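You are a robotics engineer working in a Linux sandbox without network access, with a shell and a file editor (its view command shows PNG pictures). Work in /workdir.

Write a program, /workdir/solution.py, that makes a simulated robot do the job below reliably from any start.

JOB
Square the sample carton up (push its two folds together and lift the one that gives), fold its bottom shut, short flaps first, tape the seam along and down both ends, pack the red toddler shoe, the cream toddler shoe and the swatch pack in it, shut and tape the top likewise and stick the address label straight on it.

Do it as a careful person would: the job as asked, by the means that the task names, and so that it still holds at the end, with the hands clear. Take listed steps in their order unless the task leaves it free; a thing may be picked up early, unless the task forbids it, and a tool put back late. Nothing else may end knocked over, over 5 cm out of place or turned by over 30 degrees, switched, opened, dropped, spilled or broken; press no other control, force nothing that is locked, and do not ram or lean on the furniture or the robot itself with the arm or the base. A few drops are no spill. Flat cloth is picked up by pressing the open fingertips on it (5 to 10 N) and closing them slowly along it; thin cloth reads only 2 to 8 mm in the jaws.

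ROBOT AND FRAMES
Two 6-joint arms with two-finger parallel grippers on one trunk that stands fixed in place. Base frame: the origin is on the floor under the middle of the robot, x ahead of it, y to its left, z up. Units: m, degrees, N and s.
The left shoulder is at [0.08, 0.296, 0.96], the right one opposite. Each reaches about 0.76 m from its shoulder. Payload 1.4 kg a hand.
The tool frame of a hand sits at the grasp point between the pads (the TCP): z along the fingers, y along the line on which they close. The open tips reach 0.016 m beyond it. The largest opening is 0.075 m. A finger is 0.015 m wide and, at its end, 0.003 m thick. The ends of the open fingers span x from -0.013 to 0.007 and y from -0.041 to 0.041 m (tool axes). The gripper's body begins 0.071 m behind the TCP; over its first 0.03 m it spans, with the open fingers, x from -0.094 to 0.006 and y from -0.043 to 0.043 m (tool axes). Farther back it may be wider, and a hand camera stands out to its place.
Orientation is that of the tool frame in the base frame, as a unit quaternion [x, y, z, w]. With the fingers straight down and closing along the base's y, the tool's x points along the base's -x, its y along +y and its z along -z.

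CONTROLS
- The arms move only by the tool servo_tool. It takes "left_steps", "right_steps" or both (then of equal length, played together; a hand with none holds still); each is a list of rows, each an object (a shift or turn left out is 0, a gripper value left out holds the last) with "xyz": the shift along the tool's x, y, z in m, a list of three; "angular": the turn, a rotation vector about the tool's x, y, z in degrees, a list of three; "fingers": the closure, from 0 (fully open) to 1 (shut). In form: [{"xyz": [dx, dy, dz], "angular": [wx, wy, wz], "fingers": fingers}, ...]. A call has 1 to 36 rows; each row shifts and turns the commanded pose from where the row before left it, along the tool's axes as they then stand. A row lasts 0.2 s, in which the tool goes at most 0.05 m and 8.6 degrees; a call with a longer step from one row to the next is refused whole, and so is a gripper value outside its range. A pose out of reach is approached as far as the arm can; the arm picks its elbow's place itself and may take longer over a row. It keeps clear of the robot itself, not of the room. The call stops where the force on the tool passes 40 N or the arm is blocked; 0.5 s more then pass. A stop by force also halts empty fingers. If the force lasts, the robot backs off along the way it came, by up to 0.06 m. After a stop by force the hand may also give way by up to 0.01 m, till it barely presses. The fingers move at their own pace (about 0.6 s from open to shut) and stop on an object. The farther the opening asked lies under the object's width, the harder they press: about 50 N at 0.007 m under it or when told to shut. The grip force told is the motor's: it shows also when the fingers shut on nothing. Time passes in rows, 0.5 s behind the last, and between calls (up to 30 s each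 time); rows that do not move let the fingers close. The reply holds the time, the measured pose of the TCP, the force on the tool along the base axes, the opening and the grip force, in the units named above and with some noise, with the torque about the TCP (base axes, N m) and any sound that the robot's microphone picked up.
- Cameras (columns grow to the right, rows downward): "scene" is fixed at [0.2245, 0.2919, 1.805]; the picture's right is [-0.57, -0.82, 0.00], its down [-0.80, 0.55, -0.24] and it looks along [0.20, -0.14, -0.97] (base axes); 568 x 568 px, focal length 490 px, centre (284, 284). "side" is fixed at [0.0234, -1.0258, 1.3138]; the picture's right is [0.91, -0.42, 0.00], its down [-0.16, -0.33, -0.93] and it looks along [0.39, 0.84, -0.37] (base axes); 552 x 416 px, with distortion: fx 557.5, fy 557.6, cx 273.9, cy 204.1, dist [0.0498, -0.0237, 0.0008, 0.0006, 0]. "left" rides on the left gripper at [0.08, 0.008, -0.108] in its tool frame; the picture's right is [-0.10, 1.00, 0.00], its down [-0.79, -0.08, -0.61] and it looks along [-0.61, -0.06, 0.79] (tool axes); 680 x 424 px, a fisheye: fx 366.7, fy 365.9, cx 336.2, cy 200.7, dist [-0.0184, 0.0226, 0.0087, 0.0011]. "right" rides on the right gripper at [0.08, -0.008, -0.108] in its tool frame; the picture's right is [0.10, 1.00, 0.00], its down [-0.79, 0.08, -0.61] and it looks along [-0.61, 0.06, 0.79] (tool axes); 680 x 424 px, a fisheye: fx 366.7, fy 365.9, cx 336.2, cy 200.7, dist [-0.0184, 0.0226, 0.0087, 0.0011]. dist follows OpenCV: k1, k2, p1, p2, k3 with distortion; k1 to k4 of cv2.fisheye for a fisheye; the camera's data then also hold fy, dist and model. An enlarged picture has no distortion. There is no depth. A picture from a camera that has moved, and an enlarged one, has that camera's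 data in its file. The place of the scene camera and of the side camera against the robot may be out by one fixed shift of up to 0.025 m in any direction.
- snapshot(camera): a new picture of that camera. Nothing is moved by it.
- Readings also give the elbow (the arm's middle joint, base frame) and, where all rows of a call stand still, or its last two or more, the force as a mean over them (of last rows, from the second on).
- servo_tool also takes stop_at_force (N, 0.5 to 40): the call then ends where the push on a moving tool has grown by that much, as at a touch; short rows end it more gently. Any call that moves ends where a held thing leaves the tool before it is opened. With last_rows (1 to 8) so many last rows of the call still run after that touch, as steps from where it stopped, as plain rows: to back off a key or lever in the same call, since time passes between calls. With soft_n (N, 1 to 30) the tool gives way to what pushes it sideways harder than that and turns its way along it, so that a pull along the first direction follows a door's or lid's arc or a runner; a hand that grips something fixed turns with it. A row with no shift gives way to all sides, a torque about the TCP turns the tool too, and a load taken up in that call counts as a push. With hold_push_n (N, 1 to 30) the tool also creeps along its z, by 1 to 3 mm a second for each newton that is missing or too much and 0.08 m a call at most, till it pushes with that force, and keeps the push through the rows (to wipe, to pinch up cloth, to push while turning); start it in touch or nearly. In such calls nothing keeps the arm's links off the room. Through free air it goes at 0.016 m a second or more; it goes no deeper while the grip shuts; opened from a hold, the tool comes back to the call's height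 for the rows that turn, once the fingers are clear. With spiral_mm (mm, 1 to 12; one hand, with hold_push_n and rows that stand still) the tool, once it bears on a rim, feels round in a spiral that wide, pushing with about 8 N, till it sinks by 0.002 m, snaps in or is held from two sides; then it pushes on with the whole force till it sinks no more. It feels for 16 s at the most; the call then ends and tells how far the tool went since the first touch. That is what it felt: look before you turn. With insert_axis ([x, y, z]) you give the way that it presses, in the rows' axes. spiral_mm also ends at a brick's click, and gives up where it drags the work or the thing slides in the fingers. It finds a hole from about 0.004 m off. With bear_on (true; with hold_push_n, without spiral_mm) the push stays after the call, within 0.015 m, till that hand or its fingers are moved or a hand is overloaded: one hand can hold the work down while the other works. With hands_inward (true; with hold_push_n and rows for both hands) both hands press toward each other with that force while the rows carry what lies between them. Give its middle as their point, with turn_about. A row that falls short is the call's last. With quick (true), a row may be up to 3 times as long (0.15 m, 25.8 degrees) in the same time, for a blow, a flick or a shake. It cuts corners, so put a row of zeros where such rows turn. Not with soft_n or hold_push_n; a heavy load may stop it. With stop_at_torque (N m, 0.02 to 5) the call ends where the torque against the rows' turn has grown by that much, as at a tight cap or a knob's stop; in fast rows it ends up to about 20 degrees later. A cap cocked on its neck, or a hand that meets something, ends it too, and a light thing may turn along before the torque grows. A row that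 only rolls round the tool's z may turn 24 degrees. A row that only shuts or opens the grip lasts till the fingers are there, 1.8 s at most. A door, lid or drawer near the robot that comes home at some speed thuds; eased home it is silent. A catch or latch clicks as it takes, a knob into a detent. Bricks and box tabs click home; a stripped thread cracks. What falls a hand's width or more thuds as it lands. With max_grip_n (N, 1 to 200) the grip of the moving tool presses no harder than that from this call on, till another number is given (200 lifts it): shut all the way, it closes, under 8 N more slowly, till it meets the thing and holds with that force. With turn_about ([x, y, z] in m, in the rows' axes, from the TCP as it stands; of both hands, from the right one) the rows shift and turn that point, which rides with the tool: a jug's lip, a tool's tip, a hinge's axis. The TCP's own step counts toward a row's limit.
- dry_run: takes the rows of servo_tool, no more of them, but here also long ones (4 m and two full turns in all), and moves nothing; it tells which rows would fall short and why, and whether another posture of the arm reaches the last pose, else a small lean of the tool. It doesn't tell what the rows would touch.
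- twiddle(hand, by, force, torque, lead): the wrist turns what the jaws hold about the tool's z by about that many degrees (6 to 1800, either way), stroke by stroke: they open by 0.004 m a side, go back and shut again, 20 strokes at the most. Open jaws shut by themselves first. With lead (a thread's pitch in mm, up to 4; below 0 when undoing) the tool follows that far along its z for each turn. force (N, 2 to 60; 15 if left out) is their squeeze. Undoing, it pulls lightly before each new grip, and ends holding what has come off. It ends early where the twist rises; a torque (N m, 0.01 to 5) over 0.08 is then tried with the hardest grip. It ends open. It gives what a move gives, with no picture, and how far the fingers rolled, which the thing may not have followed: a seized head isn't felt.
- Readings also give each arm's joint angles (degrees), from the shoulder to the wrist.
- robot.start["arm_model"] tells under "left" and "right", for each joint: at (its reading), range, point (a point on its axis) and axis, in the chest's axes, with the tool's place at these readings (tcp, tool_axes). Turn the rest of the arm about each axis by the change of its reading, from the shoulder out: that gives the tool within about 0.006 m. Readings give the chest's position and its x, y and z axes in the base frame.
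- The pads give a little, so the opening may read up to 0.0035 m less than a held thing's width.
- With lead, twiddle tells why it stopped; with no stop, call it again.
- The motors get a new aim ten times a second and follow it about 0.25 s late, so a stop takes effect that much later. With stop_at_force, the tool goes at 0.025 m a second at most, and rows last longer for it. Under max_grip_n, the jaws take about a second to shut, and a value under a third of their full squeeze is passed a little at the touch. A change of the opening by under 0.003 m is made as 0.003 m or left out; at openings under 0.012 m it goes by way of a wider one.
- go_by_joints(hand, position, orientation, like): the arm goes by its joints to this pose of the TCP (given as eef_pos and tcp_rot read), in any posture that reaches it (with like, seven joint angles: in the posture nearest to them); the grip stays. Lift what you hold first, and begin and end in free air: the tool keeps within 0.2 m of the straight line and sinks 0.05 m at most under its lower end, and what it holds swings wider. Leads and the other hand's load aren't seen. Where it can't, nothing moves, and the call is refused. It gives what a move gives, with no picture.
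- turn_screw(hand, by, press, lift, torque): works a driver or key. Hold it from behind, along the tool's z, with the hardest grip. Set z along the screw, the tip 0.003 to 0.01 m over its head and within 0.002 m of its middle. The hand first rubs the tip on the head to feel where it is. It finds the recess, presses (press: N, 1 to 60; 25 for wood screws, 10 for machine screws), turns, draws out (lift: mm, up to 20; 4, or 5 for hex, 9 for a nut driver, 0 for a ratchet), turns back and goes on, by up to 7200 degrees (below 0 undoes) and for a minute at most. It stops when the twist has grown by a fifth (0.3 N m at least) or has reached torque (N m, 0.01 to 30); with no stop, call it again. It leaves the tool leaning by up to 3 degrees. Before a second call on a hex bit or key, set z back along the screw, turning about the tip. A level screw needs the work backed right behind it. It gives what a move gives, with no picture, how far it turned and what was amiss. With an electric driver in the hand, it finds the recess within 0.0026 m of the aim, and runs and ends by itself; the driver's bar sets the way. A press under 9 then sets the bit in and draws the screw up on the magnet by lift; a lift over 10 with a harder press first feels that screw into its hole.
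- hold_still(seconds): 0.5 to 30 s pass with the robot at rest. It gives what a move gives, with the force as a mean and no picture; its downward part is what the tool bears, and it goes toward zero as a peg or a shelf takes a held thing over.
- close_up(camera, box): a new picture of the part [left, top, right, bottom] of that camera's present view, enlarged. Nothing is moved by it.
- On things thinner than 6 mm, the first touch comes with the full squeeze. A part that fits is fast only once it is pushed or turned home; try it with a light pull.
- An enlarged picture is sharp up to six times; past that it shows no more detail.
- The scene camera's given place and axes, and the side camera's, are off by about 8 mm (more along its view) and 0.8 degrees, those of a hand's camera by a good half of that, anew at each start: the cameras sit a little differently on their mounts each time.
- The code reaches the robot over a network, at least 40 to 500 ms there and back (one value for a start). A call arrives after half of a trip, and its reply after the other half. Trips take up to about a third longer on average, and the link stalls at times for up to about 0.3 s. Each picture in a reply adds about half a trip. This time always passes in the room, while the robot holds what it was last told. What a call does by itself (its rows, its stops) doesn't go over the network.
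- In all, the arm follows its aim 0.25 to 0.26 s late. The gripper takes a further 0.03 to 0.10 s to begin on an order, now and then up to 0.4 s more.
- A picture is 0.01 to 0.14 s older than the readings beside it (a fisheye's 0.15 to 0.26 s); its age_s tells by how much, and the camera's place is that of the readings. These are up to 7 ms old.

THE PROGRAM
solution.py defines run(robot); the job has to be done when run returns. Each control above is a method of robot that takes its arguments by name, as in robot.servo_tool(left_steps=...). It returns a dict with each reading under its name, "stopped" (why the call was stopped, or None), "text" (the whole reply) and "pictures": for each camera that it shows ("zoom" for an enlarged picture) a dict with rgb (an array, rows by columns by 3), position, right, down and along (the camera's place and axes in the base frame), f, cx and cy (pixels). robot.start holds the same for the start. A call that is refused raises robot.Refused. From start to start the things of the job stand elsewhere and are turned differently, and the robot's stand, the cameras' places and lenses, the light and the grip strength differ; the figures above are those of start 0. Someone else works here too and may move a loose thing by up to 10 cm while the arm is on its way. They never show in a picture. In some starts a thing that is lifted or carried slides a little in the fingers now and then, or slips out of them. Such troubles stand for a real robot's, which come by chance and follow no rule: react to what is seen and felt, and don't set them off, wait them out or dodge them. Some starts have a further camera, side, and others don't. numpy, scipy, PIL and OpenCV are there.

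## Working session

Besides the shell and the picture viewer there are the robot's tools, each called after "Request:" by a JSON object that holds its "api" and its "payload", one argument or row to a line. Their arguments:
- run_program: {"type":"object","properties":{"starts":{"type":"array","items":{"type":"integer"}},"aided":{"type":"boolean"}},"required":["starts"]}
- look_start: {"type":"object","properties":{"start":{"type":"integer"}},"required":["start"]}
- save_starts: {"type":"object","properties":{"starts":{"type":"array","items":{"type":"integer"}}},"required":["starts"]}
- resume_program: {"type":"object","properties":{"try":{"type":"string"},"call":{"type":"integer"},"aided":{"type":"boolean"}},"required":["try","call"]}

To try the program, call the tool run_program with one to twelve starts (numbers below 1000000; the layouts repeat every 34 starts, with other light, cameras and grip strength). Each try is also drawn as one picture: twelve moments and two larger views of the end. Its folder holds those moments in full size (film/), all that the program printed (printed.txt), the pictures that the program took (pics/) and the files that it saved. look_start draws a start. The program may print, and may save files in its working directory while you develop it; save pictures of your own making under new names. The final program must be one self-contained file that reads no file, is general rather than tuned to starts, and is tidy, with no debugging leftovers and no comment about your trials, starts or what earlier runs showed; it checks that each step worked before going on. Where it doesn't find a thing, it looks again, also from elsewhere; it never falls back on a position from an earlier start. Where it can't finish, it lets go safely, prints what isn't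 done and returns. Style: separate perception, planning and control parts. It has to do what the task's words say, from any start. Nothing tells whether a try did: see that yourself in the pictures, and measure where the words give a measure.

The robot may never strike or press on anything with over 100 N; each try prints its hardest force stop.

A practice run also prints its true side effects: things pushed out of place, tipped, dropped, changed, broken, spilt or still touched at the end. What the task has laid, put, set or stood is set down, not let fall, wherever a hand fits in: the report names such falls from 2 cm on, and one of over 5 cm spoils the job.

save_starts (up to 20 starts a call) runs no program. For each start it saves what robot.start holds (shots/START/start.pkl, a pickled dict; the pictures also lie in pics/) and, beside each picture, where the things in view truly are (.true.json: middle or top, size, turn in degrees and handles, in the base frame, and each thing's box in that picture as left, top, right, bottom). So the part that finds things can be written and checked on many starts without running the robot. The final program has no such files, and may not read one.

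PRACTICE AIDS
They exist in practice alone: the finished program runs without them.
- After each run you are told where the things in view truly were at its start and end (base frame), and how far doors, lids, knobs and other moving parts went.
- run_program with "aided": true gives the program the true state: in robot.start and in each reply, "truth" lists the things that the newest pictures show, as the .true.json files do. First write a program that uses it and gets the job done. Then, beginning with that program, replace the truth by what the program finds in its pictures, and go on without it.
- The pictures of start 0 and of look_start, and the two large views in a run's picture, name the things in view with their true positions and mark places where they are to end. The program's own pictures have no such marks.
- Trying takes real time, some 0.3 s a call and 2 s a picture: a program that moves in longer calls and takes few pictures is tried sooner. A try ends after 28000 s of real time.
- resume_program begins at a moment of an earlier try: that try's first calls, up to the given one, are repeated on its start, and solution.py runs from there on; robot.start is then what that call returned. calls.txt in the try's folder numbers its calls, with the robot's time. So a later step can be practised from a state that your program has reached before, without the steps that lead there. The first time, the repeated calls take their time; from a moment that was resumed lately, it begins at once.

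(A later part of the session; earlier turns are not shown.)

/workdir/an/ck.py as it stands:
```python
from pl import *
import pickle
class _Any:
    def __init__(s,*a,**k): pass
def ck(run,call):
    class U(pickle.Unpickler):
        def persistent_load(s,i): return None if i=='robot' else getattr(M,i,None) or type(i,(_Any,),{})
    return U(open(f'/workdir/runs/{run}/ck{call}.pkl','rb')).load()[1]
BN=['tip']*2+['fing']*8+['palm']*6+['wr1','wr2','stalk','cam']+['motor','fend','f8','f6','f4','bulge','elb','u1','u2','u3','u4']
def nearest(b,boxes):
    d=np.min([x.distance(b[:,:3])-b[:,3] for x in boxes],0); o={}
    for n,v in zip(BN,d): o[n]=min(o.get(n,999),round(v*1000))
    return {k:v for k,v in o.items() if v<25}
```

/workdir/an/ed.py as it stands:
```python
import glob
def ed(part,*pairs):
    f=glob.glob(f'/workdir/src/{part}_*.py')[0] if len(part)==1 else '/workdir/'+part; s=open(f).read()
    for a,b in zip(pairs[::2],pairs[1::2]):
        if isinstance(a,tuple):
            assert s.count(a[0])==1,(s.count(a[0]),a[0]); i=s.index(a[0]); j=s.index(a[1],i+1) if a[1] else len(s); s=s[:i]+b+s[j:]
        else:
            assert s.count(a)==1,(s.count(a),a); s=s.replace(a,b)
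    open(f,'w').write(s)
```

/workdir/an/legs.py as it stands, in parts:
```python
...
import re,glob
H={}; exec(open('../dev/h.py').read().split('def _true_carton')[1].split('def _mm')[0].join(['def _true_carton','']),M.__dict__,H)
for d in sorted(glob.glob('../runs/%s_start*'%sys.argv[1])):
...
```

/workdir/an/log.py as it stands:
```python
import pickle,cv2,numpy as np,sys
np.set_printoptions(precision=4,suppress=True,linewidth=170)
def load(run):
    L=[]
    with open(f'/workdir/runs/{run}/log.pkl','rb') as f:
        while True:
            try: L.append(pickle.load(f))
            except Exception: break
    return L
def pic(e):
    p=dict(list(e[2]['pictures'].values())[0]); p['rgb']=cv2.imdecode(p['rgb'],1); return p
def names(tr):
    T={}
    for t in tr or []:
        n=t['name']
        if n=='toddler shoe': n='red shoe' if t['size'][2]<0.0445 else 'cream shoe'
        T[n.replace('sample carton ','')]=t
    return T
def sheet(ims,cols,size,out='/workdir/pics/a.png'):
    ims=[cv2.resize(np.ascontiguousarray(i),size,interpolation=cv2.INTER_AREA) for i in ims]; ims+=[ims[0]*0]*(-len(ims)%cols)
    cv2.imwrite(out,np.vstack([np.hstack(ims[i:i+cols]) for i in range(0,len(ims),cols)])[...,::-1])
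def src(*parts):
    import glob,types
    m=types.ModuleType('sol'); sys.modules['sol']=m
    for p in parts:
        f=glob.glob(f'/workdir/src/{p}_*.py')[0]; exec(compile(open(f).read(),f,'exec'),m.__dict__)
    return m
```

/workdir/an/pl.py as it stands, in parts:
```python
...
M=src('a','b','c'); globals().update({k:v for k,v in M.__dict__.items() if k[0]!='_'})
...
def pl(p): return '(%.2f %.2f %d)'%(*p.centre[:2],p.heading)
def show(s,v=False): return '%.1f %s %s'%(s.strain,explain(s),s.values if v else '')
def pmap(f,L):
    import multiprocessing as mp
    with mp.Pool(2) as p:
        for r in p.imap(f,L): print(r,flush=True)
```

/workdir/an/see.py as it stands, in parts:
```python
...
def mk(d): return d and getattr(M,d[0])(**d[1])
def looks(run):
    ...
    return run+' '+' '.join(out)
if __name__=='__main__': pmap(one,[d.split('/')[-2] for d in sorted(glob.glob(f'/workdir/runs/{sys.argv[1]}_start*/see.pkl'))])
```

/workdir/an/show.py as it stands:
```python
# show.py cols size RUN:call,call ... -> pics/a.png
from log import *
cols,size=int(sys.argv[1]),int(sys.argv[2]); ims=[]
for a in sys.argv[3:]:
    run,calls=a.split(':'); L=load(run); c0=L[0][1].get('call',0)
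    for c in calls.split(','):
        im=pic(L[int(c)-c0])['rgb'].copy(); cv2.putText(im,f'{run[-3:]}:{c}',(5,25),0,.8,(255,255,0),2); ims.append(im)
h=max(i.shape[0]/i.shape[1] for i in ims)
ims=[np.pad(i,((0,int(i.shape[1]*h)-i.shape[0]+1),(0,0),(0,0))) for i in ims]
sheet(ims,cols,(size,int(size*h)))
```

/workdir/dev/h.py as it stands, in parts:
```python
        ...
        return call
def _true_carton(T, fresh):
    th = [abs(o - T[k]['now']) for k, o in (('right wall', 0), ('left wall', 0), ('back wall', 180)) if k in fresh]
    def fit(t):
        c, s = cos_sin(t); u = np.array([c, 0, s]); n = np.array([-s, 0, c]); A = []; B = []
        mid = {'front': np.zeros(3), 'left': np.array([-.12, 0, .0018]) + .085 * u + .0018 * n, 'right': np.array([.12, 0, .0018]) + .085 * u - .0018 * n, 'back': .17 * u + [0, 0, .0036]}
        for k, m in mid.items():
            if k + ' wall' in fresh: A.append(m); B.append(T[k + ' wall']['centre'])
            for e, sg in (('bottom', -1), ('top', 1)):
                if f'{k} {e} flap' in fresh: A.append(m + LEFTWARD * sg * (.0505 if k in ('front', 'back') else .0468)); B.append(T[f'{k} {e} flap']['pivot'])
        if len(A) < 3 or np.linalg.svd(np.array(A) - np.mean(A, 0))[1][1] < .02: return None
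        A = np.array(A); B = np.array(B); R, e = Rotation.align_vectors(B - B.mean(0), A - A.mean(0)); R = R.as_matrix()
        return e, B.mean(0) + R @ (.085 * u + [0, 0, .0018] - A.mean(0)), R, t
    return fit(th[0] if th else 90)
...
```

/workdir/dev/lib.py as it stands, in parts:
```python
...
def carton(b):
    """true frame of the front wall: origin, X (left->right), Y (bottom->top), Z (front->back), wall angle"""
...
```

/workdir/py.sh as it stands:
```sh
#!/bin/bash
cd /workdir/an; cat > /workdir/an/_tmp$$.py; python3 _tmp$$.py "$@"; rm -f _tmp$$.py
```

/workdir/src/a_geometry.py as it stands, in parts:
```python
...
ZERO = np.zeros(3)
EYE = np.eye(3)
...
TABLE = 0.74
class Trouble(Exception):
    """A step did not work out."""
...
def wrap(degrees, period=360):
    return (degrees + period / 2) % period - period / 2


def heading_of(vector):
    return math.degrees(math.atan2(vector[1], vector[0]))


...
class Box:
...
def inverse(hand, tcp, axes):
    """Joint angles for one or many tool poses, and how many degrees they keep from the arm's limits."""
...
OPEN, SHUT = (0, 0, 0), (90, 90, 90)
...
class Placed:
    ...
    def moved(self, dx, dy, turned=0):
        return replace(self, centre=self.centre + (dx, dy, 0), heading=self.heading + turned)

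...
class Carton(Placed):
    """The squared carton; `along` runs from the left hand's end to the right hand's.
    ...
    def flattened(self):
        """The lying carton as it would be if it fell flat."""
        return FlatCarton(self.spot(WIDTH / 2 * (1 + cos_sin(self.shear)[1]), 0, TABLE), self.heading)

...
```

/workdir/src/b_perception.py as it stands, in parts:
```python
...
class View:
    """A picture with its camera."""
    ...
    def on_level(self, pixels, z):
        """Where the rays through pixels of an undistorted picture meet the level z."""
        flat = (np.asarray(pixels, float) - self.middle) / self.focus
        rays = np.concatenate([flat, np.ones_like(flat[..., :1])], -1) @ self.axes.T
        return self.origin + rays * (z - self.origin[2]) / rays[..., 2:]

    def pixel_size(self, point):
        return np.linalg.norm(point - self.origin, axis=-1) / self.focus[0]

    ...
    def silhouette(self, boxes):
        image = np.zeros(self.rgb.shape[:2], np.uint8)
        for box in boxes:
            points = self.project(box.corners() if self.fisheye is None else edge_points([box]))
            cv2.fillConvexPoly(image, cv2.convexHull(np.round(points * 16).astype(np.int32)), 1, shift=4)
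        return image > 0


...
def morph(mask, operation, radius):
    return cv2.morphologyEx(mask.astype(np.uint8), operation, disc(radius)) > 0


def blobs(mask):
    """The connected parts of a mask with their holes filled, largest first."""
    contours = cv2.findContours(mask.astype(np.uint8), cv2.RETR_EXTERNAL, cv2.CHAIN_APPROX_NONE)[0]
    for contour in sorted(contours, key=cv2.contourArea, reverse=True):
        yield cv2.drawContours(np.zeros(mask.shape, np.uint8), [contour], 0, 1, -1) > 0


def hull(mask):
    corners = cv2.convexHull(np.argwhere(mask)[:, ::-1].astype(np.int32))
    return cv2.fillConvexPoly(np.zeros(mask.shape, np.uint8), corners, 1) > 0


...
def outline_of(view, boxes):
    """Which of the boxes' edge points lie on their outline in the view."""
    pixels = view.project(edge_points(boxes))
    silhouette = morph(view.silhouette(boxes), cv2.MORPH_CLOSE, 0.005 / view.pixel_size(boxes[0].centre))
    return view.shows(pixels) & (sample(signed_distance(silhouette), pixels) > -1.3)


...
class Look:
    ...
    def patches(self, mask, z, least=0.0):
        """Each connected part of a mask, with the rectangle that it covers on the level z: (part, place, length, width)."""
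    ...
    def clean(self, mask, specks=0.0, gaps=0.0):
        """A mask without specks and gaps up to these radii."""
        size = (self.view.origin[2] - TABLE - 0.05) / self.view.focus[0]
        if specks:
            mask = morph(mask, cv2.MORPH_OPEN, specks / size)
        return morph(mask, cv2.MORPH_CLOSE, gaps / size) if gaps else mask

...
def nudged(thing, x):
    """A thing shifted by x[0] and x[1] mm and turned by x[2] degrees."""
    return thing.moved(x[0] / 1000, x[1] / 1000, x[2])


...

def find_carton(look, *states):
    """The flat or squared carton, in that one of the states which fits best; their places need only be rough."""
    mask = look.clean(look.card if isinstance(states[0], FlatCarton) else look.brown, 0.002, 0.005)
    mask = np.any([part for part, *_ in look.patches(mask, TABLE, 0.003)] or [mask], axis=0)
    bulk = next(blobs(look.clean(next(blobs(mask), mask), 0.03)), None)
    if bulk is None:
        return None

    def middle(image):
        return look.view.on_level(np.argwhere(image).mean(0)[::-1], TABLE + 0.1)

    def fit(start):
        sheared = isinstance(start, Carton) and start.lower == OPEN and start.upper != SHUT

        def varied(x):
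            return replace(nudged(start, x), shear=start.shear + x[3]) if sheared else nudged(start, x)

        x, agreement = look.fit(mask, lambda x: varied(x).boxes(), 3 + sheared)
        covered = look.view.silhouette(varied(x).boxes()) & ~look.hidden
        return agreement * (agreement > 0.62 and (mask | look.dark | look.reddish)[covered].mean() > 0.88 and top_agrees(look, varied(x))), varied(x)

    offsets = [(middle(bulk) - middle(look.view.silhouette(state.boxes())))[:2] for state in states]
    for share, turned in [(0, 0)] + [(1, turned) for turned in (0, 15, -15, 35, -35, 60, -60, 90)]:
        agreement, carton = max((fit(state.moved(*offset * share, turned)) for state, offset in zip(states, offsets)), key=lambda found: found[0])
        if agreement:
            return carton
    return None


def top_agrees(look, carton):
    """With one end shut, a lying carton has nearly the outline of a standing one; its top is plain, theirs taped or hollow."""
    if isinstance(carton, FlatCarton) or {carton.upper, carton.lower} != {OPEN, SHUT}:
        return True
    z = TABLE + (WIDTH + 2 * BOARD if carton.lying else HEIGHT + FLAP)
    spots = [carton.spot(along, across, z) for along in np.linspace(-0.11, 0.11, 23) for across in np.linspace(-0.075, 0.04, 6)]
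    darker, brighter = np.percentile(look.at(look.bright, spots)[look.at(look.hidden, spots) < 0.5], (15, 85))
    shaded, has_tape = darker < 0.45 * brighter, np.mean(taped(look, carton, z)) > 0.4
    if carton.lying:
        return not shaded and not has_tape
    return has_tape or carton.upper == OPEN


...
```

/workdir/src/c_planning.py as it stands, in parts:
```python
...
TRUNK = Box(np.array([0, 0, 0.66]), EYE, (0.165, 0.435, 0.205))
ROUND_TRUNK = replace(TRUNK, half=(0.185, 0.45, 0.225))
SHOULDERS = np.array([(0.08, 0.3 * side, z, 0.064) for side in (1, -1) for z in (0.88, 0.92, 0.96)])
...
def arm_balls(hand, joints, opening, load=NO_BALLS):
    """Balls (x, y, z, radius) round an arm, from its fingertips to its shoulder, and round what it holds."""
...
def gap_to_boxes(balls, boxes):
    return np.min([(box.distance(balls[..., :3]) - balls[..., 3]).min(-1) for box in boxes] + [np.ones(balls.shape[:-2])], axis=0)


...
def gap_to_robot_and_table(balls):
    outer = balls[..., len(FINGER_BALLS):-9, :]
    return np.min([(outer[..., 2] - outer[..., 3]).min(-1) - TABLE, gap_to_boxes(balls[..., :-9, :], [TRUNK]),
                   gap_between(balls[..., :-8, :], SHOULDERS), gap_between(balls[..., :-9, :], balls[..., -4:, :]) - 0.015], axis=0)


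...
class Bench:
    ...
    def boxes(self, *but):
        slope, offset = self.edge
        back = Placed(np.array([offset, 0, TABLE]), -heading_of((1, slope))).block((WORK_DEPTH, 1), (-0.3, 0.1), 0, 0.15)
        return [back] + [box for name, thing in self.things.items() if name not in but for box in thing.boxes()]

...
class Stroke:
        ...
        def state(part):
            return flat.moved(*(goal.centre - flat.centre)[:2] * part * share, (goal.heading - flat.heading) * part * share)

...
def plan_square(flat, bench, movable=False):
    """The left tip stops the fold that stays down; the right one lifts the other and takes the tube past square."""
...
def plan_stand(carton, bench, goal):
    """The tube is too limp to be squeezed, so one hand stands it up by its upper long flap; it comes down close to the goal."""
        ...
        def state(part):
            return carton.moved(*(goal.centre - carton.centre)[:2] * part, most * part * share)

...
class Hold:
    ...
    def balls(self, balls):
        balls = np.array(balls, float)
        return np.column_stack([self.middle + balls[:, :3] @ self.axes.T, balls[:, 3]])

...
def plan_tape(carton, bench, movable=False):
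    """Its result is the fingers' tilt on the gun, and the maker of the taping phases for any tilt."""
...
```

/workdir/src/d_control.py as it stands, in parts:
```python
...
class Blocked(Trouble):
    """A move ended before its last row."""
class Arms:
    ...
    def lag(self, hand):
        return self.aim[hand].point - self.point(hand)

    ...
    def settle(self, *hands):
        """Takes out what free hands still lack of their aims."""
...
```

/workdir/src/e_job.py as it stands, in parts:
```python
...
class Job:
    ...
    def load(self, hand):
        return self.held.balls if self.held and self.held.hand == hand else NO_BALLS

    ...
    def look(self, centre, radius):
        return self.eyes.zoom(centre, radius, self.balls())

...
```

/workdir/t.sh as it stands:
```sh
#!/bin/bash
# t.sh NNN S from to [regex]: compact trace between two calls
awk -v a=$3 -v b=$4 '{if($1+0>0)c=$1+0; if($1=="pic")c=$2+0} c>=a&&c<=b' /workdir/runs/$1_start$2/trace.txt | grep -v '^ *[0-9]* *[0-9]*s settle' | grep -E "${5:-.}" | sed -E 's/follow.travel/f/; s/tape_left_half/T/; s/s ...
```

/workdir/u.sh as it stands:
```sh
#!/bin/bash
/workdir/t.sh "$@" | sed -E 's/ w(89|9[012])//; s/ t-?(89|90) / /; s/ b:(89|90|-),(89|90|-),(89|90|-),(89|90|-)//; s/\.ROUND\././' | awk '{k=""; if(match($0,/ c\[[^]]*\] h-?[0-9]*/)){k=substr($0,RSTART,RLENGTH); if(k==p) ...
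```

```bash
cd /workdir; for s in 68 83 75; do echo "--$s"; sed -n '/=== 2/,$p' runs/055_start$s/trace.txt | grep -v "pic " | sed -E 's/ [bt]:[-0-9,]*//g' | cut -c1-115 | head -22; done
```

```text
--68
=== 2 stand it bottom up (call 51, real 150s)
 52  136s follow.travel.stand_aside l[3 1 2] c[511 4 828] h-85 t0 w93  
 53  143s follow.travel.come       r[-2 3 5] c[511 5 828] h-85 t0 w93  
 54  145s come.stand_up            r[2 -1 2] c[511 4 828] h-85 t0 w93  
 55  146s settle.come.stand_up     r[1 -1 1] c[511 5 828] h-85 t0 w93  
 56  149s stand_up.GRASP           r[-1 -3 -8] c[511 5 828] h-85 t0 w93  
 57  151s settle.stand_up          r[1 -1 0] c[511 5 828] h-85 t0 w93  
 58  153s stand_up.HOOK            r[0 0 5] c[523 5 838] h-85 t-4 w92  
 59 grip right 0.000 -> 0.0030 ('red tape gun', False, 'in tool', '[-154 158 255]', 'at', '[494 265 769]', 13.0, 0)
 60  162s stand_up.SWING           r[-1 5 3] c[408 -82 885] h-101 t-85 w89  
 61 grip right 0.030 -> 0.0300 ('address label', True, 'in tool', '[275 -53 41]', 'at', '[504 -318 815]', -84.0, 0)
 62  165s stand_up.SET             r[0 3 -3] c[410 -83 876] h-100 t-89 w89  
 63  167s stand_up.GO              r[0 3 -4] c[410 -83 876] h-100 t-89 w89  
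   SEE carton 0.5s [449 -103] -11.2 err [39 -20] 89.3 shear -0 BAD
!! Trying again: the carton did not stand up.
 65  169s draw_back.let_go         l[1 -2 0] r[-2 0 4] c[410 -83 876] h-100 t-89 w89  
 66  176s follow.travel.stand_aside l[-1 1 1] r[2 -1 4]  
   SEE carton 1.3s NONE   
 68  181s follow.travel.stand_aside l[2 -1 1] r[1 -4 2] c[409 -83 876] h-100 t-89 w89  
   SEE carton 1.3s NONE   
 70  186s follow.travel.stand_aside l[2 -2 0] r[-2 1 1]  
   SEE carton 1.2s NONE   
--83
=== 2 stand it bottom up (call 66, real 169s)
 67  163s follow.travel.stand_aside r[1 0 1] c[399 -122 828] h-70 t0 w93  
 71  172s follow.travel.come       l[-18 -12 -6] c[399 -122 828] h-70 t0 w93  
 72  173s come.stand_up            l[0 0 0] c[399 -122 828] h-70 t0 w93  
!! Trying again: the aim is out of reach.
 76  177s draw_back.let_go         l[0 0 0] r[0 0 0] c[399 -122 828] h-70 t0 w93  
 77  184s follow.travel.stand_aside l[-6 -1 1] r[1 -1 0] c[399 -122 829] h-70 t0 w93  
   SEE carton 0.4s [397 -120] -70.4 err [-3 2] 0.5 shear 3 
 79  189s follow.travel.stand_aside r[2 -1 0] c[399 -122 829] h-70 t0 w93  
 81  195s follow.travel.come       l[0 0 0] c[399 -122 828] h-70 t0 w93  
!! Trying again: the aim is out of reach.
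 82  196s draw_back.let_go         l[0 4 2] r[1 0 0] c[399 -122 828] h-70 t0 w93  
 83  203s follow.travel.stand_aside l[-3 -1 -3] r[-2 0 -1] c[399 -122 829] h-70 t0 w93  
   SEE carton 0.4s [397 -120] -70.3 err [-3 2] 0.6 shear 3 
 85  209s follow.travel.stand_aside r[0 1 0] c[399 -122 829] h-70 t0 w93  
 86  214s follow.travel.come       l[0 0 0] c[399 -122 828] h-70 t0 w93  
!! Trying again: the aim is out of reach.
 87  216s draw_back.let_go         l[-1 2 -3] r[1 0 0] c[399 -122 828] h-70 t0 w93  
 88  223s follow.travel.stand_aside l[1 -3 0] r[-2 -1 0] c[399 -122 829] h-70 t0 w93  
   SEE carton 0.4s [397 -120] -70.3 err [-3 2] 0.6 shear 3 
 90  228s follow.travel.stand_aside r[2 -1 2] c[399 -122 829] h-70 t0 w93  
 91  233s follow.travel.come       l[0 0 0] c[399 -122 828] h-70 t0 w93  
--75
=== 2 stand it bottom up (call 76, real 183s)
 77  185s follow.travel.stand_aside l[1 -2 0]  
 79  194s follow.travel.come       r[-87 2 29] c[466 -16 828] h-85 t0 w93  
 80  196s come.stand_up            r[-84 0 15] c[466 -16 828] h-85 t0 w93  
 81  197s settle.come.stand_up     r[-84 0 22] c[466 -16 828] h-85 t0 w93  
 82  198s settle.come.stand_up     r[-81 0 35] c[466 -16 828] h-85 t0 w93  
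 83  201s stand_up.GRASP           r[-47 -9 23] c[465 2 825] h-84 t0 w105  
 84  202s settle.stand_up          r[-56 -10 11] c[465 -1 827] h-84 t0 w103  
 85  203s settle.stand_up          r[-53 -7 7] c[465 -2 826] h-84 t0 w103  
 86  206s stand_up.HOOK            r[-54 -13 -9] c[467 -13 828] h-83 t0 w93  
 87 grip right 0.000 -> 0.0000 ('address label', True, 'in tool', '[-246 137 -207]', 'at', '[586 -396 815]', -77.0,
 88  210s stand_up                 r[-91 5 26] c[490 -53 819] h-75 t0 w63  
!! Trying again: the fingers missed the flap.
 89  214s draw_back.let_go         l[0 -3 2] r[-1 0 -13] c[490 -53 819] h-75 t0 w63  
 90  221s follow.travel.stand_aside l[-1 3 3] r[3 1 -10]  
   SEE carton 0.4s [494 -76] 14.7  shear -11 
 92  227s follow.travel.stand_aside l[-1 -2 -1]  
 94  235s follow.travel.come       r[-61 13 21] c[490 -53 820] h-75 t0 w63  
 95  237s come.stand_up            r[-50 13 25] c[490 -53 820] h-75 t0 w63  
 96  238s settle.come.stand_up     r[-51 11 23] c[490 -53 820] h-75 t0 w63  
 97  240s settle.come.stand_up     r[-53 14 20] c[490 -53 820] h-75 t0 w63  
 98  242s stand_up.GRASP           r[-18 -1 11] c[489 -50 821] h-75 t0 w65  
```

```bash
cd /workdir && ./py.sh <<'E'
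from ck import *
for run,call,c2 in (('055_start75',76,(78,79,80)),('055_start83',66,(68,69,71,72))):
    j=ck(run,call); L=load(run)
    s=plan_stand(j.carton,j.bench,j.station); print(run,pl(j.carton),show(s,1))
    (h,)=s.phases['come']
    for a in s.phases['come'][h]:
        q,sl=inverse(h,a.tcp,a.axes); b=arm_balls(h,q,a.opening); print('  aim',a.tcp,q.round(),round(float(sl)),nearest(b,[TRUNK]))
    for c in c2:
        r=L[c][2]; print(' ',c,np.delete(r[h+'_joint angles'],2),r[h+'_contact_force'],[l[:200] for l in r['text'].splitlines() if not l.startswith(('left_','right_','time','chest'))])
E
python3 an/show.py 3 300 055_start68:64,67 055_start75:91
```

```text
Traceback (most recent call last):
  File "/workdir/an/_tmp10153.py", line 4, in <module>
    s=plan_stand(j.carton,j.bench,j.station); print(run,pl(j.carton),show(s,1))
  File "/workdir/src/c_planning.py", line 373, in plan_stand
    return cheapest(tune(partial(build, hand=hand), carton, bench, first=(62, 78, 85, 2), last=(0, 0, 22, 2), lean=(-10, 25, 46, 0.5),
  File "/workdir/src/c_planning.py", line 151, in cheapest
    return min(strokes, key=lambda stroke: stroke.cost)
  File "/workdir/src/c_planning.py", line 373, in <genexpr>
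    return cheapest(tune(partial(build, hand=hand), carton, bench, first=(62, 78, 85, 2), last=(0, 0, 22, 2), lean=(-10, 25, 46, 0.5),
                    ~~~~^^^^^^^^^^^^^^^^^^^^^^^^^^^^^^^^^^^^^^^^^^^^^^^^^^^^^^^^^^^^^^^^^^^^^^^^^^^^^^^^^^^^^^^^^^^^^^^^^^^^^^^^^^^^^^
  File "/workdir/an/pl.py", line 13, in tune2
    s=_tune(b2,place,bench,movable,but,**r); s.values={k:round(float(v),3 if abs(v)<1.01 else 0) for k,v in last.items()}; s.values.update(getattr(build,'keywords',{})); s.bench=bench; s.but=but; return s
  File "/workdir/src/c_planning.py", line 144, in tune
    best = least_squares(lambda x: np.r_[stroke_for(x).strains(boxes), weight * (x - start)], start,
  File "/workdir/src/c_planning.py", line 144, in <lambda>
    best = least_squares(lambda x: np.r_[stroke_for(x).strains(boxes), weight * (x - start)], start,
                                         ~~~~~~~~~~^^^
  File "/workdir/src/c_planning.py", line 140, in stroke_for
    stroke = build(spot, **values)
  File "/workdir/an/pl.py", line 12, in b2
    def b2(p,**v): last.update(v); return build(p,**v)
                                          ~~~~~^^^^^^^
  File "/workdir/src/c_planning.py", line 346, in build
    after = Carton(goal.centre, goal.heading, shear=-7.0).moved(goal_x, goal_y, goal_turn)
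                   ^^^^^^^^^^^
AttributeError: 'NoneType' object has no attribute 'centre'
```

View /workdir/pics/a.png

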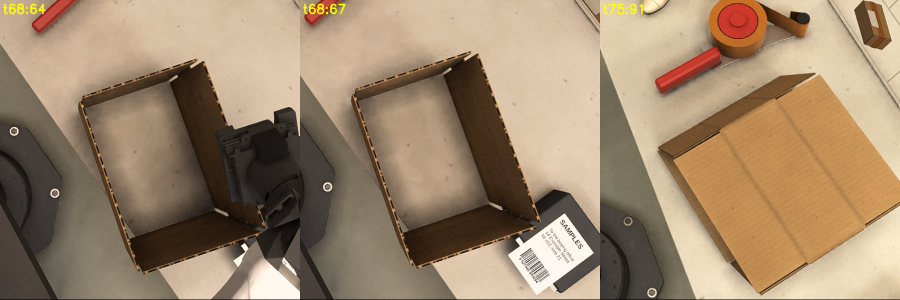

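```bash
cd /workdir && sed -i 's/python3 \(.*\)$/python3 \1/' py.sh && cat py.sh && echo "import sys; sys.tracebacklimit=-2" >/dev/null; cat >> an/log.py <<'E'
def _hook(t,v,tb):
    import traceback; fs=traceback.extract_tb(tb); print('ERR',t.__name__,v,*['%s:%d'%(f.name,f.lineno) for f in fs[:1]+fs[-3:]],fs[-1].line[:150])
sys.excepthook=_hook
E
./py.sh <<'E'
from ck import *
for run,call,c2 in (('055_start75',76,(78,79,80)),('055_start83',66,(68,69,71,72))):
    j=ck(run,call); L=load(run)
    st=plan_tape(Carton(np.array([.40,j.bench.things['gun'].centre[1]-.25,0]),-85,SHUT),j.bench,True).place
    s=plan_stand(j.carton,j.bench,st); print(run,pl(j.carton),show(s,1))
    (h,)=s.phases['come']
    for a in s.phases['come'][h]:
        q,sl=inverse(h,a.tcp,a.axes); b=arm_balls(h,q,a.opening); print('  aim',a.tcp,q.round(),round(float(sl)),nearest(b,[TRUNK]),nearest(b,j.carton.boxes()))
    print(j.arms.error[h])
    for c in c2:
        r=L[c][2]; q=np.delete(r[h+'_joint angles'],2); print(' ',c,q,r[h+'_contact_force'],nearest(arm_balls(h,q+j.arms.error[h][0],.06),j.carton.boxes()),[l[:230] for l in r['text'].splitlines() if 'reach' in l or 'leant' in l])
E
```

```text
#!/bin/bash
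cd /workdir/an; cat > /workdir/an/_tmp$$.py; python3 _tmp$$.py "$@"; rm -f _tmp$$.py
055_start75 (0.47 -0.01 5) 9.5 r:q6=177@swing 9.5 gap0 0.7 gap4 0.7 {'first': 66.0, 'last': 2.0, 'lean': 18.0, 'along': 0.023, 'room': 0.024, 'pull': 0.412, 'goal_x': -0.014, 'goal_y': -0.01, 'goal_turn': -5.0, 'hand': 'right'}
  aim [ 0.524  -0.1752  0.9761] [ -4.  74.  17. 137.  35. 133.] -49 {} {}
  aim [ 0.524  -0.1752  0.9361] [ -4.  78.  17. 133.  35. 133.] -45 {} {}
(array([ 0.2999, -0.0209,  0.2759, -1.7493,  0.7183, -0.7946]), array([-0.0042,  0.0012,  0.0028]))
  78 [ -4.5  70.8  18.6  86.2  36.8 117.5] [0.9, -0.5, 0.7] {} []
  79 [ -4.1  72.   22.4  84.5  34.8 117.6] [2.1, -0.9, -0.1] {} []
  80 [ -4.   73.5  25.2  83.   34.5 116.9] [-1.6, 0.5, 1.1] {} []
055_start83 (0.40 -0.12 -70) 0.0  {'first': 78.0, 'last': 2.0, 'lean': 46.0, 'along': 0.019, 'room': 0.04, 'pull': 0.45, 'goal_x': -0.022, 'goal_y': 0.012, 'goal_turn': 12.0, 'hand': 'left'}
  aim [ 0.188  -0.0964  0.9694] [ 96.  21. 127. -36. 157. -61.] 21 {} {}
  aim [ 0.188  -0.0964  0.9294] [ 96.  29. 129. -46. 157. -61.] 21 {} {}
(array([-1.2677,  0.1622,  0.445 ,  3.211 , -2.4542,  0.8537]), array([0.0084, 0.0023, 0.    ]))
  68 [ 95.3  15.7 125.3 -24.  156.6 -48.2] [-0.5, 0.4, 0.6] {} ["left hand out of reach, approached as far as the arm can: row 29 (row 29: the arm would meet the robot's body; short by 0.004 m and 2.0 degrees)"]
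  69 [ 95.3  15.7 125.3 -24.6 157.  -48.9] [-0.4, 0.3, 1.5] {} ["left hand out of reach, approached as far as the arm can: row 1 (row 1: the arm would meet the robot's body; short by 0.012 m and 5.0 degrees)"]
  71 [ 95.3  15.7 125.3 -24.6 157.  -48.9] [-0.2, 0.1, 0.9] {} ["left hand out of reach, approached as far as the arm can: row 1 (row 1: the arm would meet the robot's body; short by 0.019 m and 7.0 degrees)"]
  72 [ 95.3  15.9 126.2 -26.1 157.  -50.4] [-0.9, -0.3, 1.4] {} ["left hand out of reach, approached as far as the arm can: row 2 (row 2: the arm would meet the robot's body; short by 0.026 m and 6.0 degrees)"]
```

```bash
cd /workdir && ./py.sh <<'E'
from ck import *
for q in ([95.3,15.7,125.3,-24.6,157,-48.9],[95.3,15.9,126.2,-26.1,157,-50.4]):
    b=arm_balls('left',np.array(q),.06)
    print([(n,tuple((x*1000).round().astype(int).tolist())) for n,x in zip(BN,b) if n in('wr1','wr2','cam','motor','fend','f8','f6','bulge')])
L=load('055_start83')
for c in (81,86):
    r=L[c][2]; print(np.delete(r['left_joint angles'],2),[l[60:230] for l in r['text'].splitlines() if 'reach' in l])
import glob
a=cv2.imread('/workdir/start0/pics/000_side.png'); b=cv2.imread('/workdir/start0/pics/000_scene.png')
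cv2.imwrite('/workdir/pics/a.png',np.hstack([cv2.resize(a,(478,360)),cv2.resize(b,(360,360))]))
E
```

```text
[('wr1', (59, -73, 1022, 33)), ('wr2', (24, -55, 1029, 40)), ('cam', (116, 45, 983, 24)), ('motor', (25, -81, 1077, 38)), ('fend', (33, 9, 1062, 48)), ('f8', (36, 44, 1098, 42)), ('f6', (40, 80, 1135, 40)), ('bulge', (46, 154, 1207, 75))]
[('wr1', (59, -71, 1019, 33)), ('wr2', (24, -53, 1026, 40)), ('cam', (117, 47, 982, 24)), ('motor', (25, -79, 1074, 38)), ('fend', (33, 11, 1057, 48)), ('f8', (36, 46, 1095, 42)), ('f6', (40, 81, 1132, 40)), ('bulge', (46, 154, 1206, 75))]
[ 95.6   2.5 101.7  83.8 152.7  28. ] ["w 1 (row 1: the arm would meet the robot's body; short by 0.037 m and 5.0 degrees)"]
[ 95.7   2.4 100.4  82.7 152.7  27.5] ["w 22 (row 22: the arm would meet the robot's body; short by 0.03 m and 4.0 degrees)"]
```

View /workdir/pics/a.png

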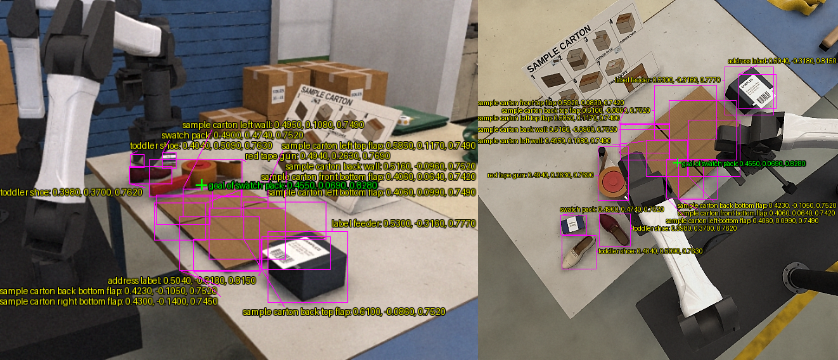

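```bash
cd /workdir && ./py.sh <<'E'
from ck import *
from ed import ed
v=View(pickle.load(open('/workdir/shots/0/start.pkl','rb'))['pictures']['scene']); print(v.on_level([(492,439)],.86),v.on_level([(492,439)],.83))
ed('c',"ROUND_TRUNK =","MAST = Box(np.array([-0.06, 0, 1.3]), EYE, (0.056, 0.056, 0.5))\nROUND_TRUNK =",
"gap_to_boxes(balls[..., :-9, :], [TRUNK]),\n","gap_to_boxes(balls[..., :-9, :], [TRUNK]), gap_to_boxes(balls, [MAST]),\n")
E
cat > an/cf.py <<'E'
"""carton finder on recorded looks, with the expected place disturbed: cf.py RUNGLOB [disturb]"""
from see import *
import zlib
D=float(sys.argv[2]) if len(sys.argv)>2 else 0
def kind(c): return 'flat' if isinstance(c,FlatCarton) else ('L' if c.lying else 'S')+'%d/%d'%(sum(c.upper)//30,sum(c.lower)//30)
def one(run):
    out=[];n=0;t0=time.time(); rs=np.random.default_rng(zlib.crc32(run.encode())); L=load(run); c0=L[0][1].get('call',0)
    H={}; exec(open('../dev/h.py').read().split('def _true_carton')[1].split('def _mm')[0].join(['def _true_carton','']),M.__dict__,H)
    for name,call,get,args,fo,t in looks(run):
        if name!='carton': continue
        S=[mk(a) for a in args]
        if any(len(getattr(s,'upper','abc'))!=3 for s in S): continue
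        c=None
        for e in L[call-c0::-1][:4]:
            T=names(e[2].get('truth')); c=c or H['_true_carton'](T,set(T))
        if not c: continue
        h=heading_of(c[2][:,0]); ly=abs(c[2][2,1])<.5
        if os.environ.get('K') and not any(kind(s).startswith(tuple(os.environ['K'].split())) for s in S): continue
        if D:
            if rs.random()>.35: continue
            d=rs.uniform(-1,1,3)*(.06,.06,25)*D; S=[s.moved(*d) for s in S]
        lk=get(); f=find_carton(lk,*S); n+=1
        e=f and (round(np.linalg.norm((f.centre-c[1])[:2])*1000),round(wrap(f.heading-h,180)))
        hid=lk.hidden[lk.view.silhouette(replace(S[0],centre=c[1],heading=h).boxes())].mean()
        if not f and (fo or hid<.1) or f and (e[0]>18 or abs(e[1])>6 or getattr(f,'lying',True)!=ly): out.append('%d:%s %s h%d w%d'%(call,kind(f or S[0]),e,hid*100,bool(fo)))
    return '%s n%d %.1fs '%(run[1:3]+run[9:],n,(time.time()-t0)/max(n,1))+' | '.join(out)
if __name__=='__main__': pmap(one,[d.split('/')[-2] for d in sorted(glob.glob(f'/workdir/runs/{sys.argv[1]}_start*/see.pkl'))])
E
cd an; python3 cf.py '05[15]' | awk 'NF>3' | cut -c1-200
```

```text
[[-0.0457  0.0116  0.86  ]] [[-0.0543  0.0027  0.83  ]]
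5168 n31 0.3s 29:flat (32, 0) h0 w1
5170 n42 0.1s 29:flat (31, 0) h0 w1
5171 n37 0.2s 27:flat (24, 0) h0 w1
5172 n29 0.2s 28:flat (24, 0) h0 w1
5173 n35 0.4s 28:flat (24, 0) h0 w1
5183 n20 0.2s 29:flat (23, 0) h0 w1
5193 n4 0.2s 30:flat (21, 0) h0 w1
5568 n6 0.7s 29:flat (32, 0) h0 w1 | 64:L0/0 (44, 89) h14 w1 | 67:L0/0 None h0 w0 | 69:L0/0 None h0 w0 | 71:L0/0 None h0 w0
5569 n43 0.4s 397:S2/9 None h0 w0 | 399:S2/9 None h0 w0 | 401:S6/9 (31, 1) h28 w1 | 414:S6/9 (51, 89) h76 w1
5570 n32 0.2s 29:flat (31, 0) h0 w1
5574 n32 0.2s 26:flat (35, -1) h0 w1
5575 n6 0.7s 29:flat (24, 0) h0 w1 | 73:L0/0 (42, 0) h48 w1 | 76:L0/0 (10, -90) h0 w1 | 91:L0/0 (23, 90) h0 w1
5576 n50 0.2s 69:S0/0 (42, 0) h56 w1 | 78:S3/0 (29, -1) h6 w1
5583 n6 0.3s 28:flat (23, 0) h0 w1
5593 n36 0.2s 30:flat (21, 0) h0 w1
```

```bash
cd /workdir && ./py.sh <<'E'
from ed import ed
ed('b', "def hull(mask):", '''def filled(mask):
    contours = cv2.findContours(mask.astype(np.uint8), cv2.RETR_EXTERNAL, cv2.CHAIN_APPROX_NONE)[0]
    return cv2.drawContours(np.zeros(mask.shape, np.uint8), contours, -1, 1, -1) > 0


def hull(mask):''',
 "    silhouette = morph(view.silhouette(boxes), cv2.MORPH_CLOSE, 0.005 / view.pixel_size(boxes[0].centre))",
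 "    silhouette = filled(morph(view.silhouette(boxes), cv2.MORPH_CLOSE, 0.005 / view.pixel_size(boxes[0].centre)))",
 ("def find_carton(", "def top_agrees"), '''def find_carton(look, *states):
    """The flat or squared carton, in that one of the states which fits best; their places need only be rough."""
    colour = look.card if isinstance(states[0], FlatCarton) else look.brown
    walled_in = look.clean(filled(look.clean(colour, gaps=0.005)), 0.02)
    mask = look.clean(look.clean(colour | walled_in, gaps=0.001), 0.002, 0.005)
    mask = np.any([part for part, *_ in look.patches(mask, TABLE, 0.003)] or [mask], axis=0)
    bulk = next(blobs(look.clean(next(blobs(mask), mask), 0.03)), None)
    if bulk is None:
        return None

    def middle(image):
        return look.view.on_level(np.argwhere(image).mean(0)[::-1], TABLE + 0.1) if image.any() else ZERO

    def limp(state):
        return isinstance(state, Carton) and state.lower == OPEN and state.upper != SHUT

    def fit(start):
        def varied(x):
            return replace(nudged(start, x), shear=start.shear + x[3]) if limp(start) else nudged(start, x)

        x, agreement = look.fit(mask, lambda x: varied(x).boxes(), 3 + limp(start))
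        covered = look.view.silhouette(varied(x).boxes())
        likely = (agreement > 0.62 and look.hidden[filled(covered)].mean() < 0.25
                  and (mask | look.dark | look.reddish)[covered & ~look.hidden].mean() > 0.88 and top_agrees(look, varied(x)))
        return agreement * likely, varied(x)

    def centred(state):
        return state.moved(*(middle(bulk) - middle(filled(look.view.silhouette(state.boxes()))))[:2])

    fits = [fit(state) for state in states]
    starts = [centred(state) for state in states]
    starts += [centred(replace(state, shear=shear)) for state in states if limp(state) for shear in (0, -25) if abs(shear - state.shear) > 12]
    for turned in (0, 15, -15, 35, -35, 60, -60, 90):
        if max(agreement for agreement, _ in fits) > (0.85 if abs(turned) < 30 else 0):
            break
        fits += [fit(start.moved(0, 0, turned)) for start in starts if abs(turned) < 40 or not (limp(start) and start.lying)]
    agreement, carton = max(fits, key=lambda found: found[0])
    globals()['AGR'] = agreement
    return carton if agreement else None


''')
ed('an/cf.py', "        if not f and (fo or hid<.1) or f and (e[0]>18", "        A.append(M.AGR) if f else 0\n        if not f and hid>.22: ns+=1; continue\n        if call<33: continue\n        if not f and (fo or hid<.1) or f and (e[0]>18",
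 "out=[];n=0;", "out=[];n=ns=0;A=[];", "'%s n%d %.1fs '%(run[1:3]+run[9:],n,", "'%s n%d,hid%d,a%d/%d %.1fs '%(run[1:3]+run[9:],n,ns,100*min(A or [0]),100*np.median(A or [0]),",
 "hid*100,bool(fo)))", "hid*100,100*M.AGR))")
E
cd an; python3 cf.py '05[15]' | cut -c1-200
```

```text
5168 n31,hid6,a92/99 0.5s 
5169 n15,hid0,a89/96 0.5s 
5170 n42,hid4,a85/100 0.5s 
5171 n37,hid6,a90/100 0.4s 
5172 n29,hid7,a85/100 0.5s 
5173 n35,hid11,a82/97 0.7s 
5174 n0,hid0,a0/0 0.0s 
5176 n0,hid0,a0/0 0.0s 
5183 n20,hid3,a91/100 0.5s 
5193 n4,hid0,a100/100 0.2s 
5568 n6,hid0,a92/100 0.8s 67:L0/0 None h0 w0 | 69:L0/0 None h0 w0 | 71:L0/0 None h0 w0
5569 n43,hid15,a90/100 0.5s 397:S2/9 None h0 w0 | 399:S2/9 None h0 w0
5570 n32,hid9,a86/100 0.6s 
5574 n32,hid7,a69/100 0.6s 409:S6/9 None h0 w0
5575 n6,hid1,a79/92 1.9s 91:L0/0 (23, -90) h0 w79 | 106:L0/0 None h0 w0
5576 n50,hid6,a95/98 0.3s 
5583 n6,hid0,a97/100 0.3s 
5593 n36,hid5,a92/99 0.4s 
```

```bash
cd /workdir && ./py.sh <<'E'
from ed import ed
ed('e', "        self.arms.settle(*paths)\n", '''        self.arms.settle(*paths)
        if any(np.linalg.norm(self.arms.lag(hand)) > 0.025 for hand in paths):
            raise Blocked('a hand does not get to its place')
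''',
 '''            stroke = plan_stand(self.carton, self.bench, self.station)
''', '''            stroke = feasible(plan_stand(self.carton, self.bench, self.station), 3)
''',
 '''        if stroke.strain > 2:
            raise Trouble('the arms have no room for it')
        return stroke
''', '''        return feasible(stroke)
''',
 '''plan_square(self.carton.flattened(), self.bench)
        if stroke.strain > 3:
            raise Trouble('the arms have no room for it')
''', '''feasible(plan_square(self.carton.flattened(), self.bench), 3)
''',
 "class Missed(", '''def feasible(stroke, limit=2):
    if stroke.strain > limit:
        raise Trouble('the arms have no room for it')
    return stroke


class Missed(''')
E
(cd an; python3 cf.py '05[15]' 1 | awk 'NF>3' | cut -c1-200); grep -n "===\|!!\|TROUBLE" runs/055_start93/trace.txt | sed -n '9,30p' | cut -c1-70 | tr '\n' ';'; ./u.sh 055 93 330 420 "pack|grip" | grep -v "settle\|follow" | tail -32
```

```text
5568 n2,hid0,a100/100 0.8s 69:L0/0 None h0 w0
5569 n17,hid3,a62/98 0.4s 411:S6/9 (83, -89) h30 w62
5575 n2,hid1,a83/83 3.2s 91:L0/0 (32, -89) h0 w83
264:=== 8 pack the swatch pack (call 230, real 822s);302:=== 9 turn the free end to the right (call 264, real 923s);330:=== 10 pack the red shoe (call 288, real 996s);369:=== 11 pack the cream shoe (call 321, real 1082s);400:=== 12 fold the short top flaps (call 347, real 1144s);409:=== 13 fold the long top flaps (call 354, real 1167s);426:=== 14 tape the top (call 369, real 1227s);490:!! Trying again: the tape does not cover the seam.;553:!! Trying again: the tape does not cover the seam.;614:!! Trying again: the tape does not cover the seam.;658:TROUBLE the tape does not cover the seam;659:!! FAILED 14 tape the top Trouble('the tape does not cover the sea;330 lift.take2.pack.LIFT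 l[2 0 1] c[352 -83 792] h-83 H[12 5 5] y77 t1 
336 pack l[-1 -2 0] c[353 -83 792] h-82 H[17 -6 6] y96 t11 
337 pack l[-1 1 -7] H[17 -6 6] y97 t11 
338 pack l[2 -1 2] H[19 -6 7] y97 t9 
339 pack l[2 -2 7] H[18 -5 6] y97 t9 
340 pack l[0 1 -6] H[18 -5 6] y96 t10 
341 pack l[1 2 -16] t:-,-5,1,0 H[17 -4 3] y97 t2 
342 pack.SET l[0 4 -18] t:-,-7,1,0 H[15 -5 2] y97 t6 
343 grip left 0.051 -> 0.0506 ('cream shoe', True, 'in tool', '[14 -13 9]', 'at', '[317 -133 782]', 99.0, 22)
344 pack.GO l[0 -1 6] c[350 -88 792] h-83 
388 grip left 0.000 -> 0.0218 ('red tape gun', True, 'in tool', '[-50 11 22]', 'at', '[504 74 769]', -9.0, 0)
```

```bash
cd /workdir && ./u.sh 055 93 300 402 | grep -v "settle\|follow\|roll\| 3[34][0-9] pack\|^3[34][0-9] pack" | cut -c1-112 | tail -52; python3 an/show.py 3 330 055_start93:321,347,369
```

```text
346 f.aside l[-8 -2 10] r[-2 -1 -1] c[349 -88 792] h-83 
 pic 347 
 SEE carton 0.1s [351 -87] -83.2 err [2 1] 0.0 
=== 12 fold the short top flaps (call 347, real 1144s)
 PLAN strain 0.00
348 f.come l[-2 0 3] r[0 1 3] c[350 -88 792] h-83 
349 come.fold.COME l[0 0 2] r[-1 2 0] 
350 fold.WORK l[8 -16 2]f4 r[-1 7 -1]f4 t:116,113,1,0 
352 fold.WORK.EASE l[-1 -1 1] r[-1 2 -2] t:70,68,1,0 
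353 fold.WORK.GO l[-1 -1 -2] r[-1 2 -2] 
 pic 354 
 SEE carton 0.1s [352 -88] -82.8 err [2 0] 0.7 
=== 13 fold the long top flaps (call 354, real 1167s)
 PLAN strain 0.67
355 f.come l[0 -1 2] r[1 1 2] 
356 come.fold.COME l[1 -1 2] r[0 -2 -1] 
357 fold.HOLD l[-1 -5 5] r[-1 3 3] t:99,99,1,0 
358 fold.WORK l[-2 -7 7]f4 r[0 1 4]f4 c[336 -86 792] h-84 t:99,99,56,0 
359 fold.LEAVE l[0 -7 10]f8 r[-1 0 -1] t:99,88,56,0 
360 fold.TAKE OVER r[-10 5 9]f9 c[337 -86 792] h-84 t:99,88,57,0 
361 fold.YIELD l[-1 -1 -4] c[329 -87 792] h-83 t:87,88,53,-1 
362 fold.PRESS r[-37 0 -3]f18 t:86,87,47,-1 
363 f.come l[0 -2 0] t:86,87,48,-1 
364 come.fold.COME ROUND l[1 -1 1] 
365 fold.FOLD l[9 -1 1]f7 r[-38 0 -2]f18 t:90,90,48,90 
367 fold.FOLD.EASE l[-5 0 -3] r[-3 6 1] c[316 -88 792] h-89 t:87,86,31,43 
368 fold.FOLD.GO l[-1 2 -2] r[1 0 0] t:87,86,31,42 
 pic 369 
 SEE carton 0.1s [319 -89] -89.2 err [3 0] 0.3 
=== 14 tape the top (call 369, real 1227s)
370 f.aside l[-2 2 -1] 
 pic 371 
 SEE gun [505 80] -9.6 err [0 2] 0.4 
372 f.come l[0 0 2] r[-1 -1 2] 
373 come.handle l[1 -2 2] r[-1 2 2] 
375 handle.SQUEEZE l[-3 4 -5]f7 r[2 -3 -1]f7 c[315 -92 792] h-89 
376 handle.WORK l[-4 5 -6]f6 r[0 -4 -3]f6 c[376 -174 792] h-119 t:87,86,30,42 
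377 handle.EASE l[-7 -1 -16] r[1 1 -3] c[375 -174 792] h-119 
378 handle.GO l[-2 -1 -6] r[-1 0 -1] 
 pic 379 
 SEE carton 0.2s [379 -174] -118.8 err [4 0] 0.4 
 PLAN strain 0.18
380 f.come r[0 0 -1] 
381 come.T r[7 -2 4] t:87,86,29,43 
384 T.HOLD r[4 2 1]f15 c[380 -180 792] h-116 t:90,90,26,90 
385 f.come l[2 -1 6] t:-,90,26,90 
386 come.grasp l[-1 0 -2] 
387 grasp.GRASP l[0 0 -1] 
388 grip left 0.000 -> 0.0218 ('red tape gun', True, 'in tool', '[-50 11 22]', 'at', '[504 74 769]', -9.0, 0)
390 lift.take2.T.LIFT l[-5 1 0] H[-49 9 24] 
391 f.come l[-2 3 -13] t:90,90,26,90 H[-62 17 27] 
392 come.lay_strip l[0 1 -6] H[-60 16 25] 
```

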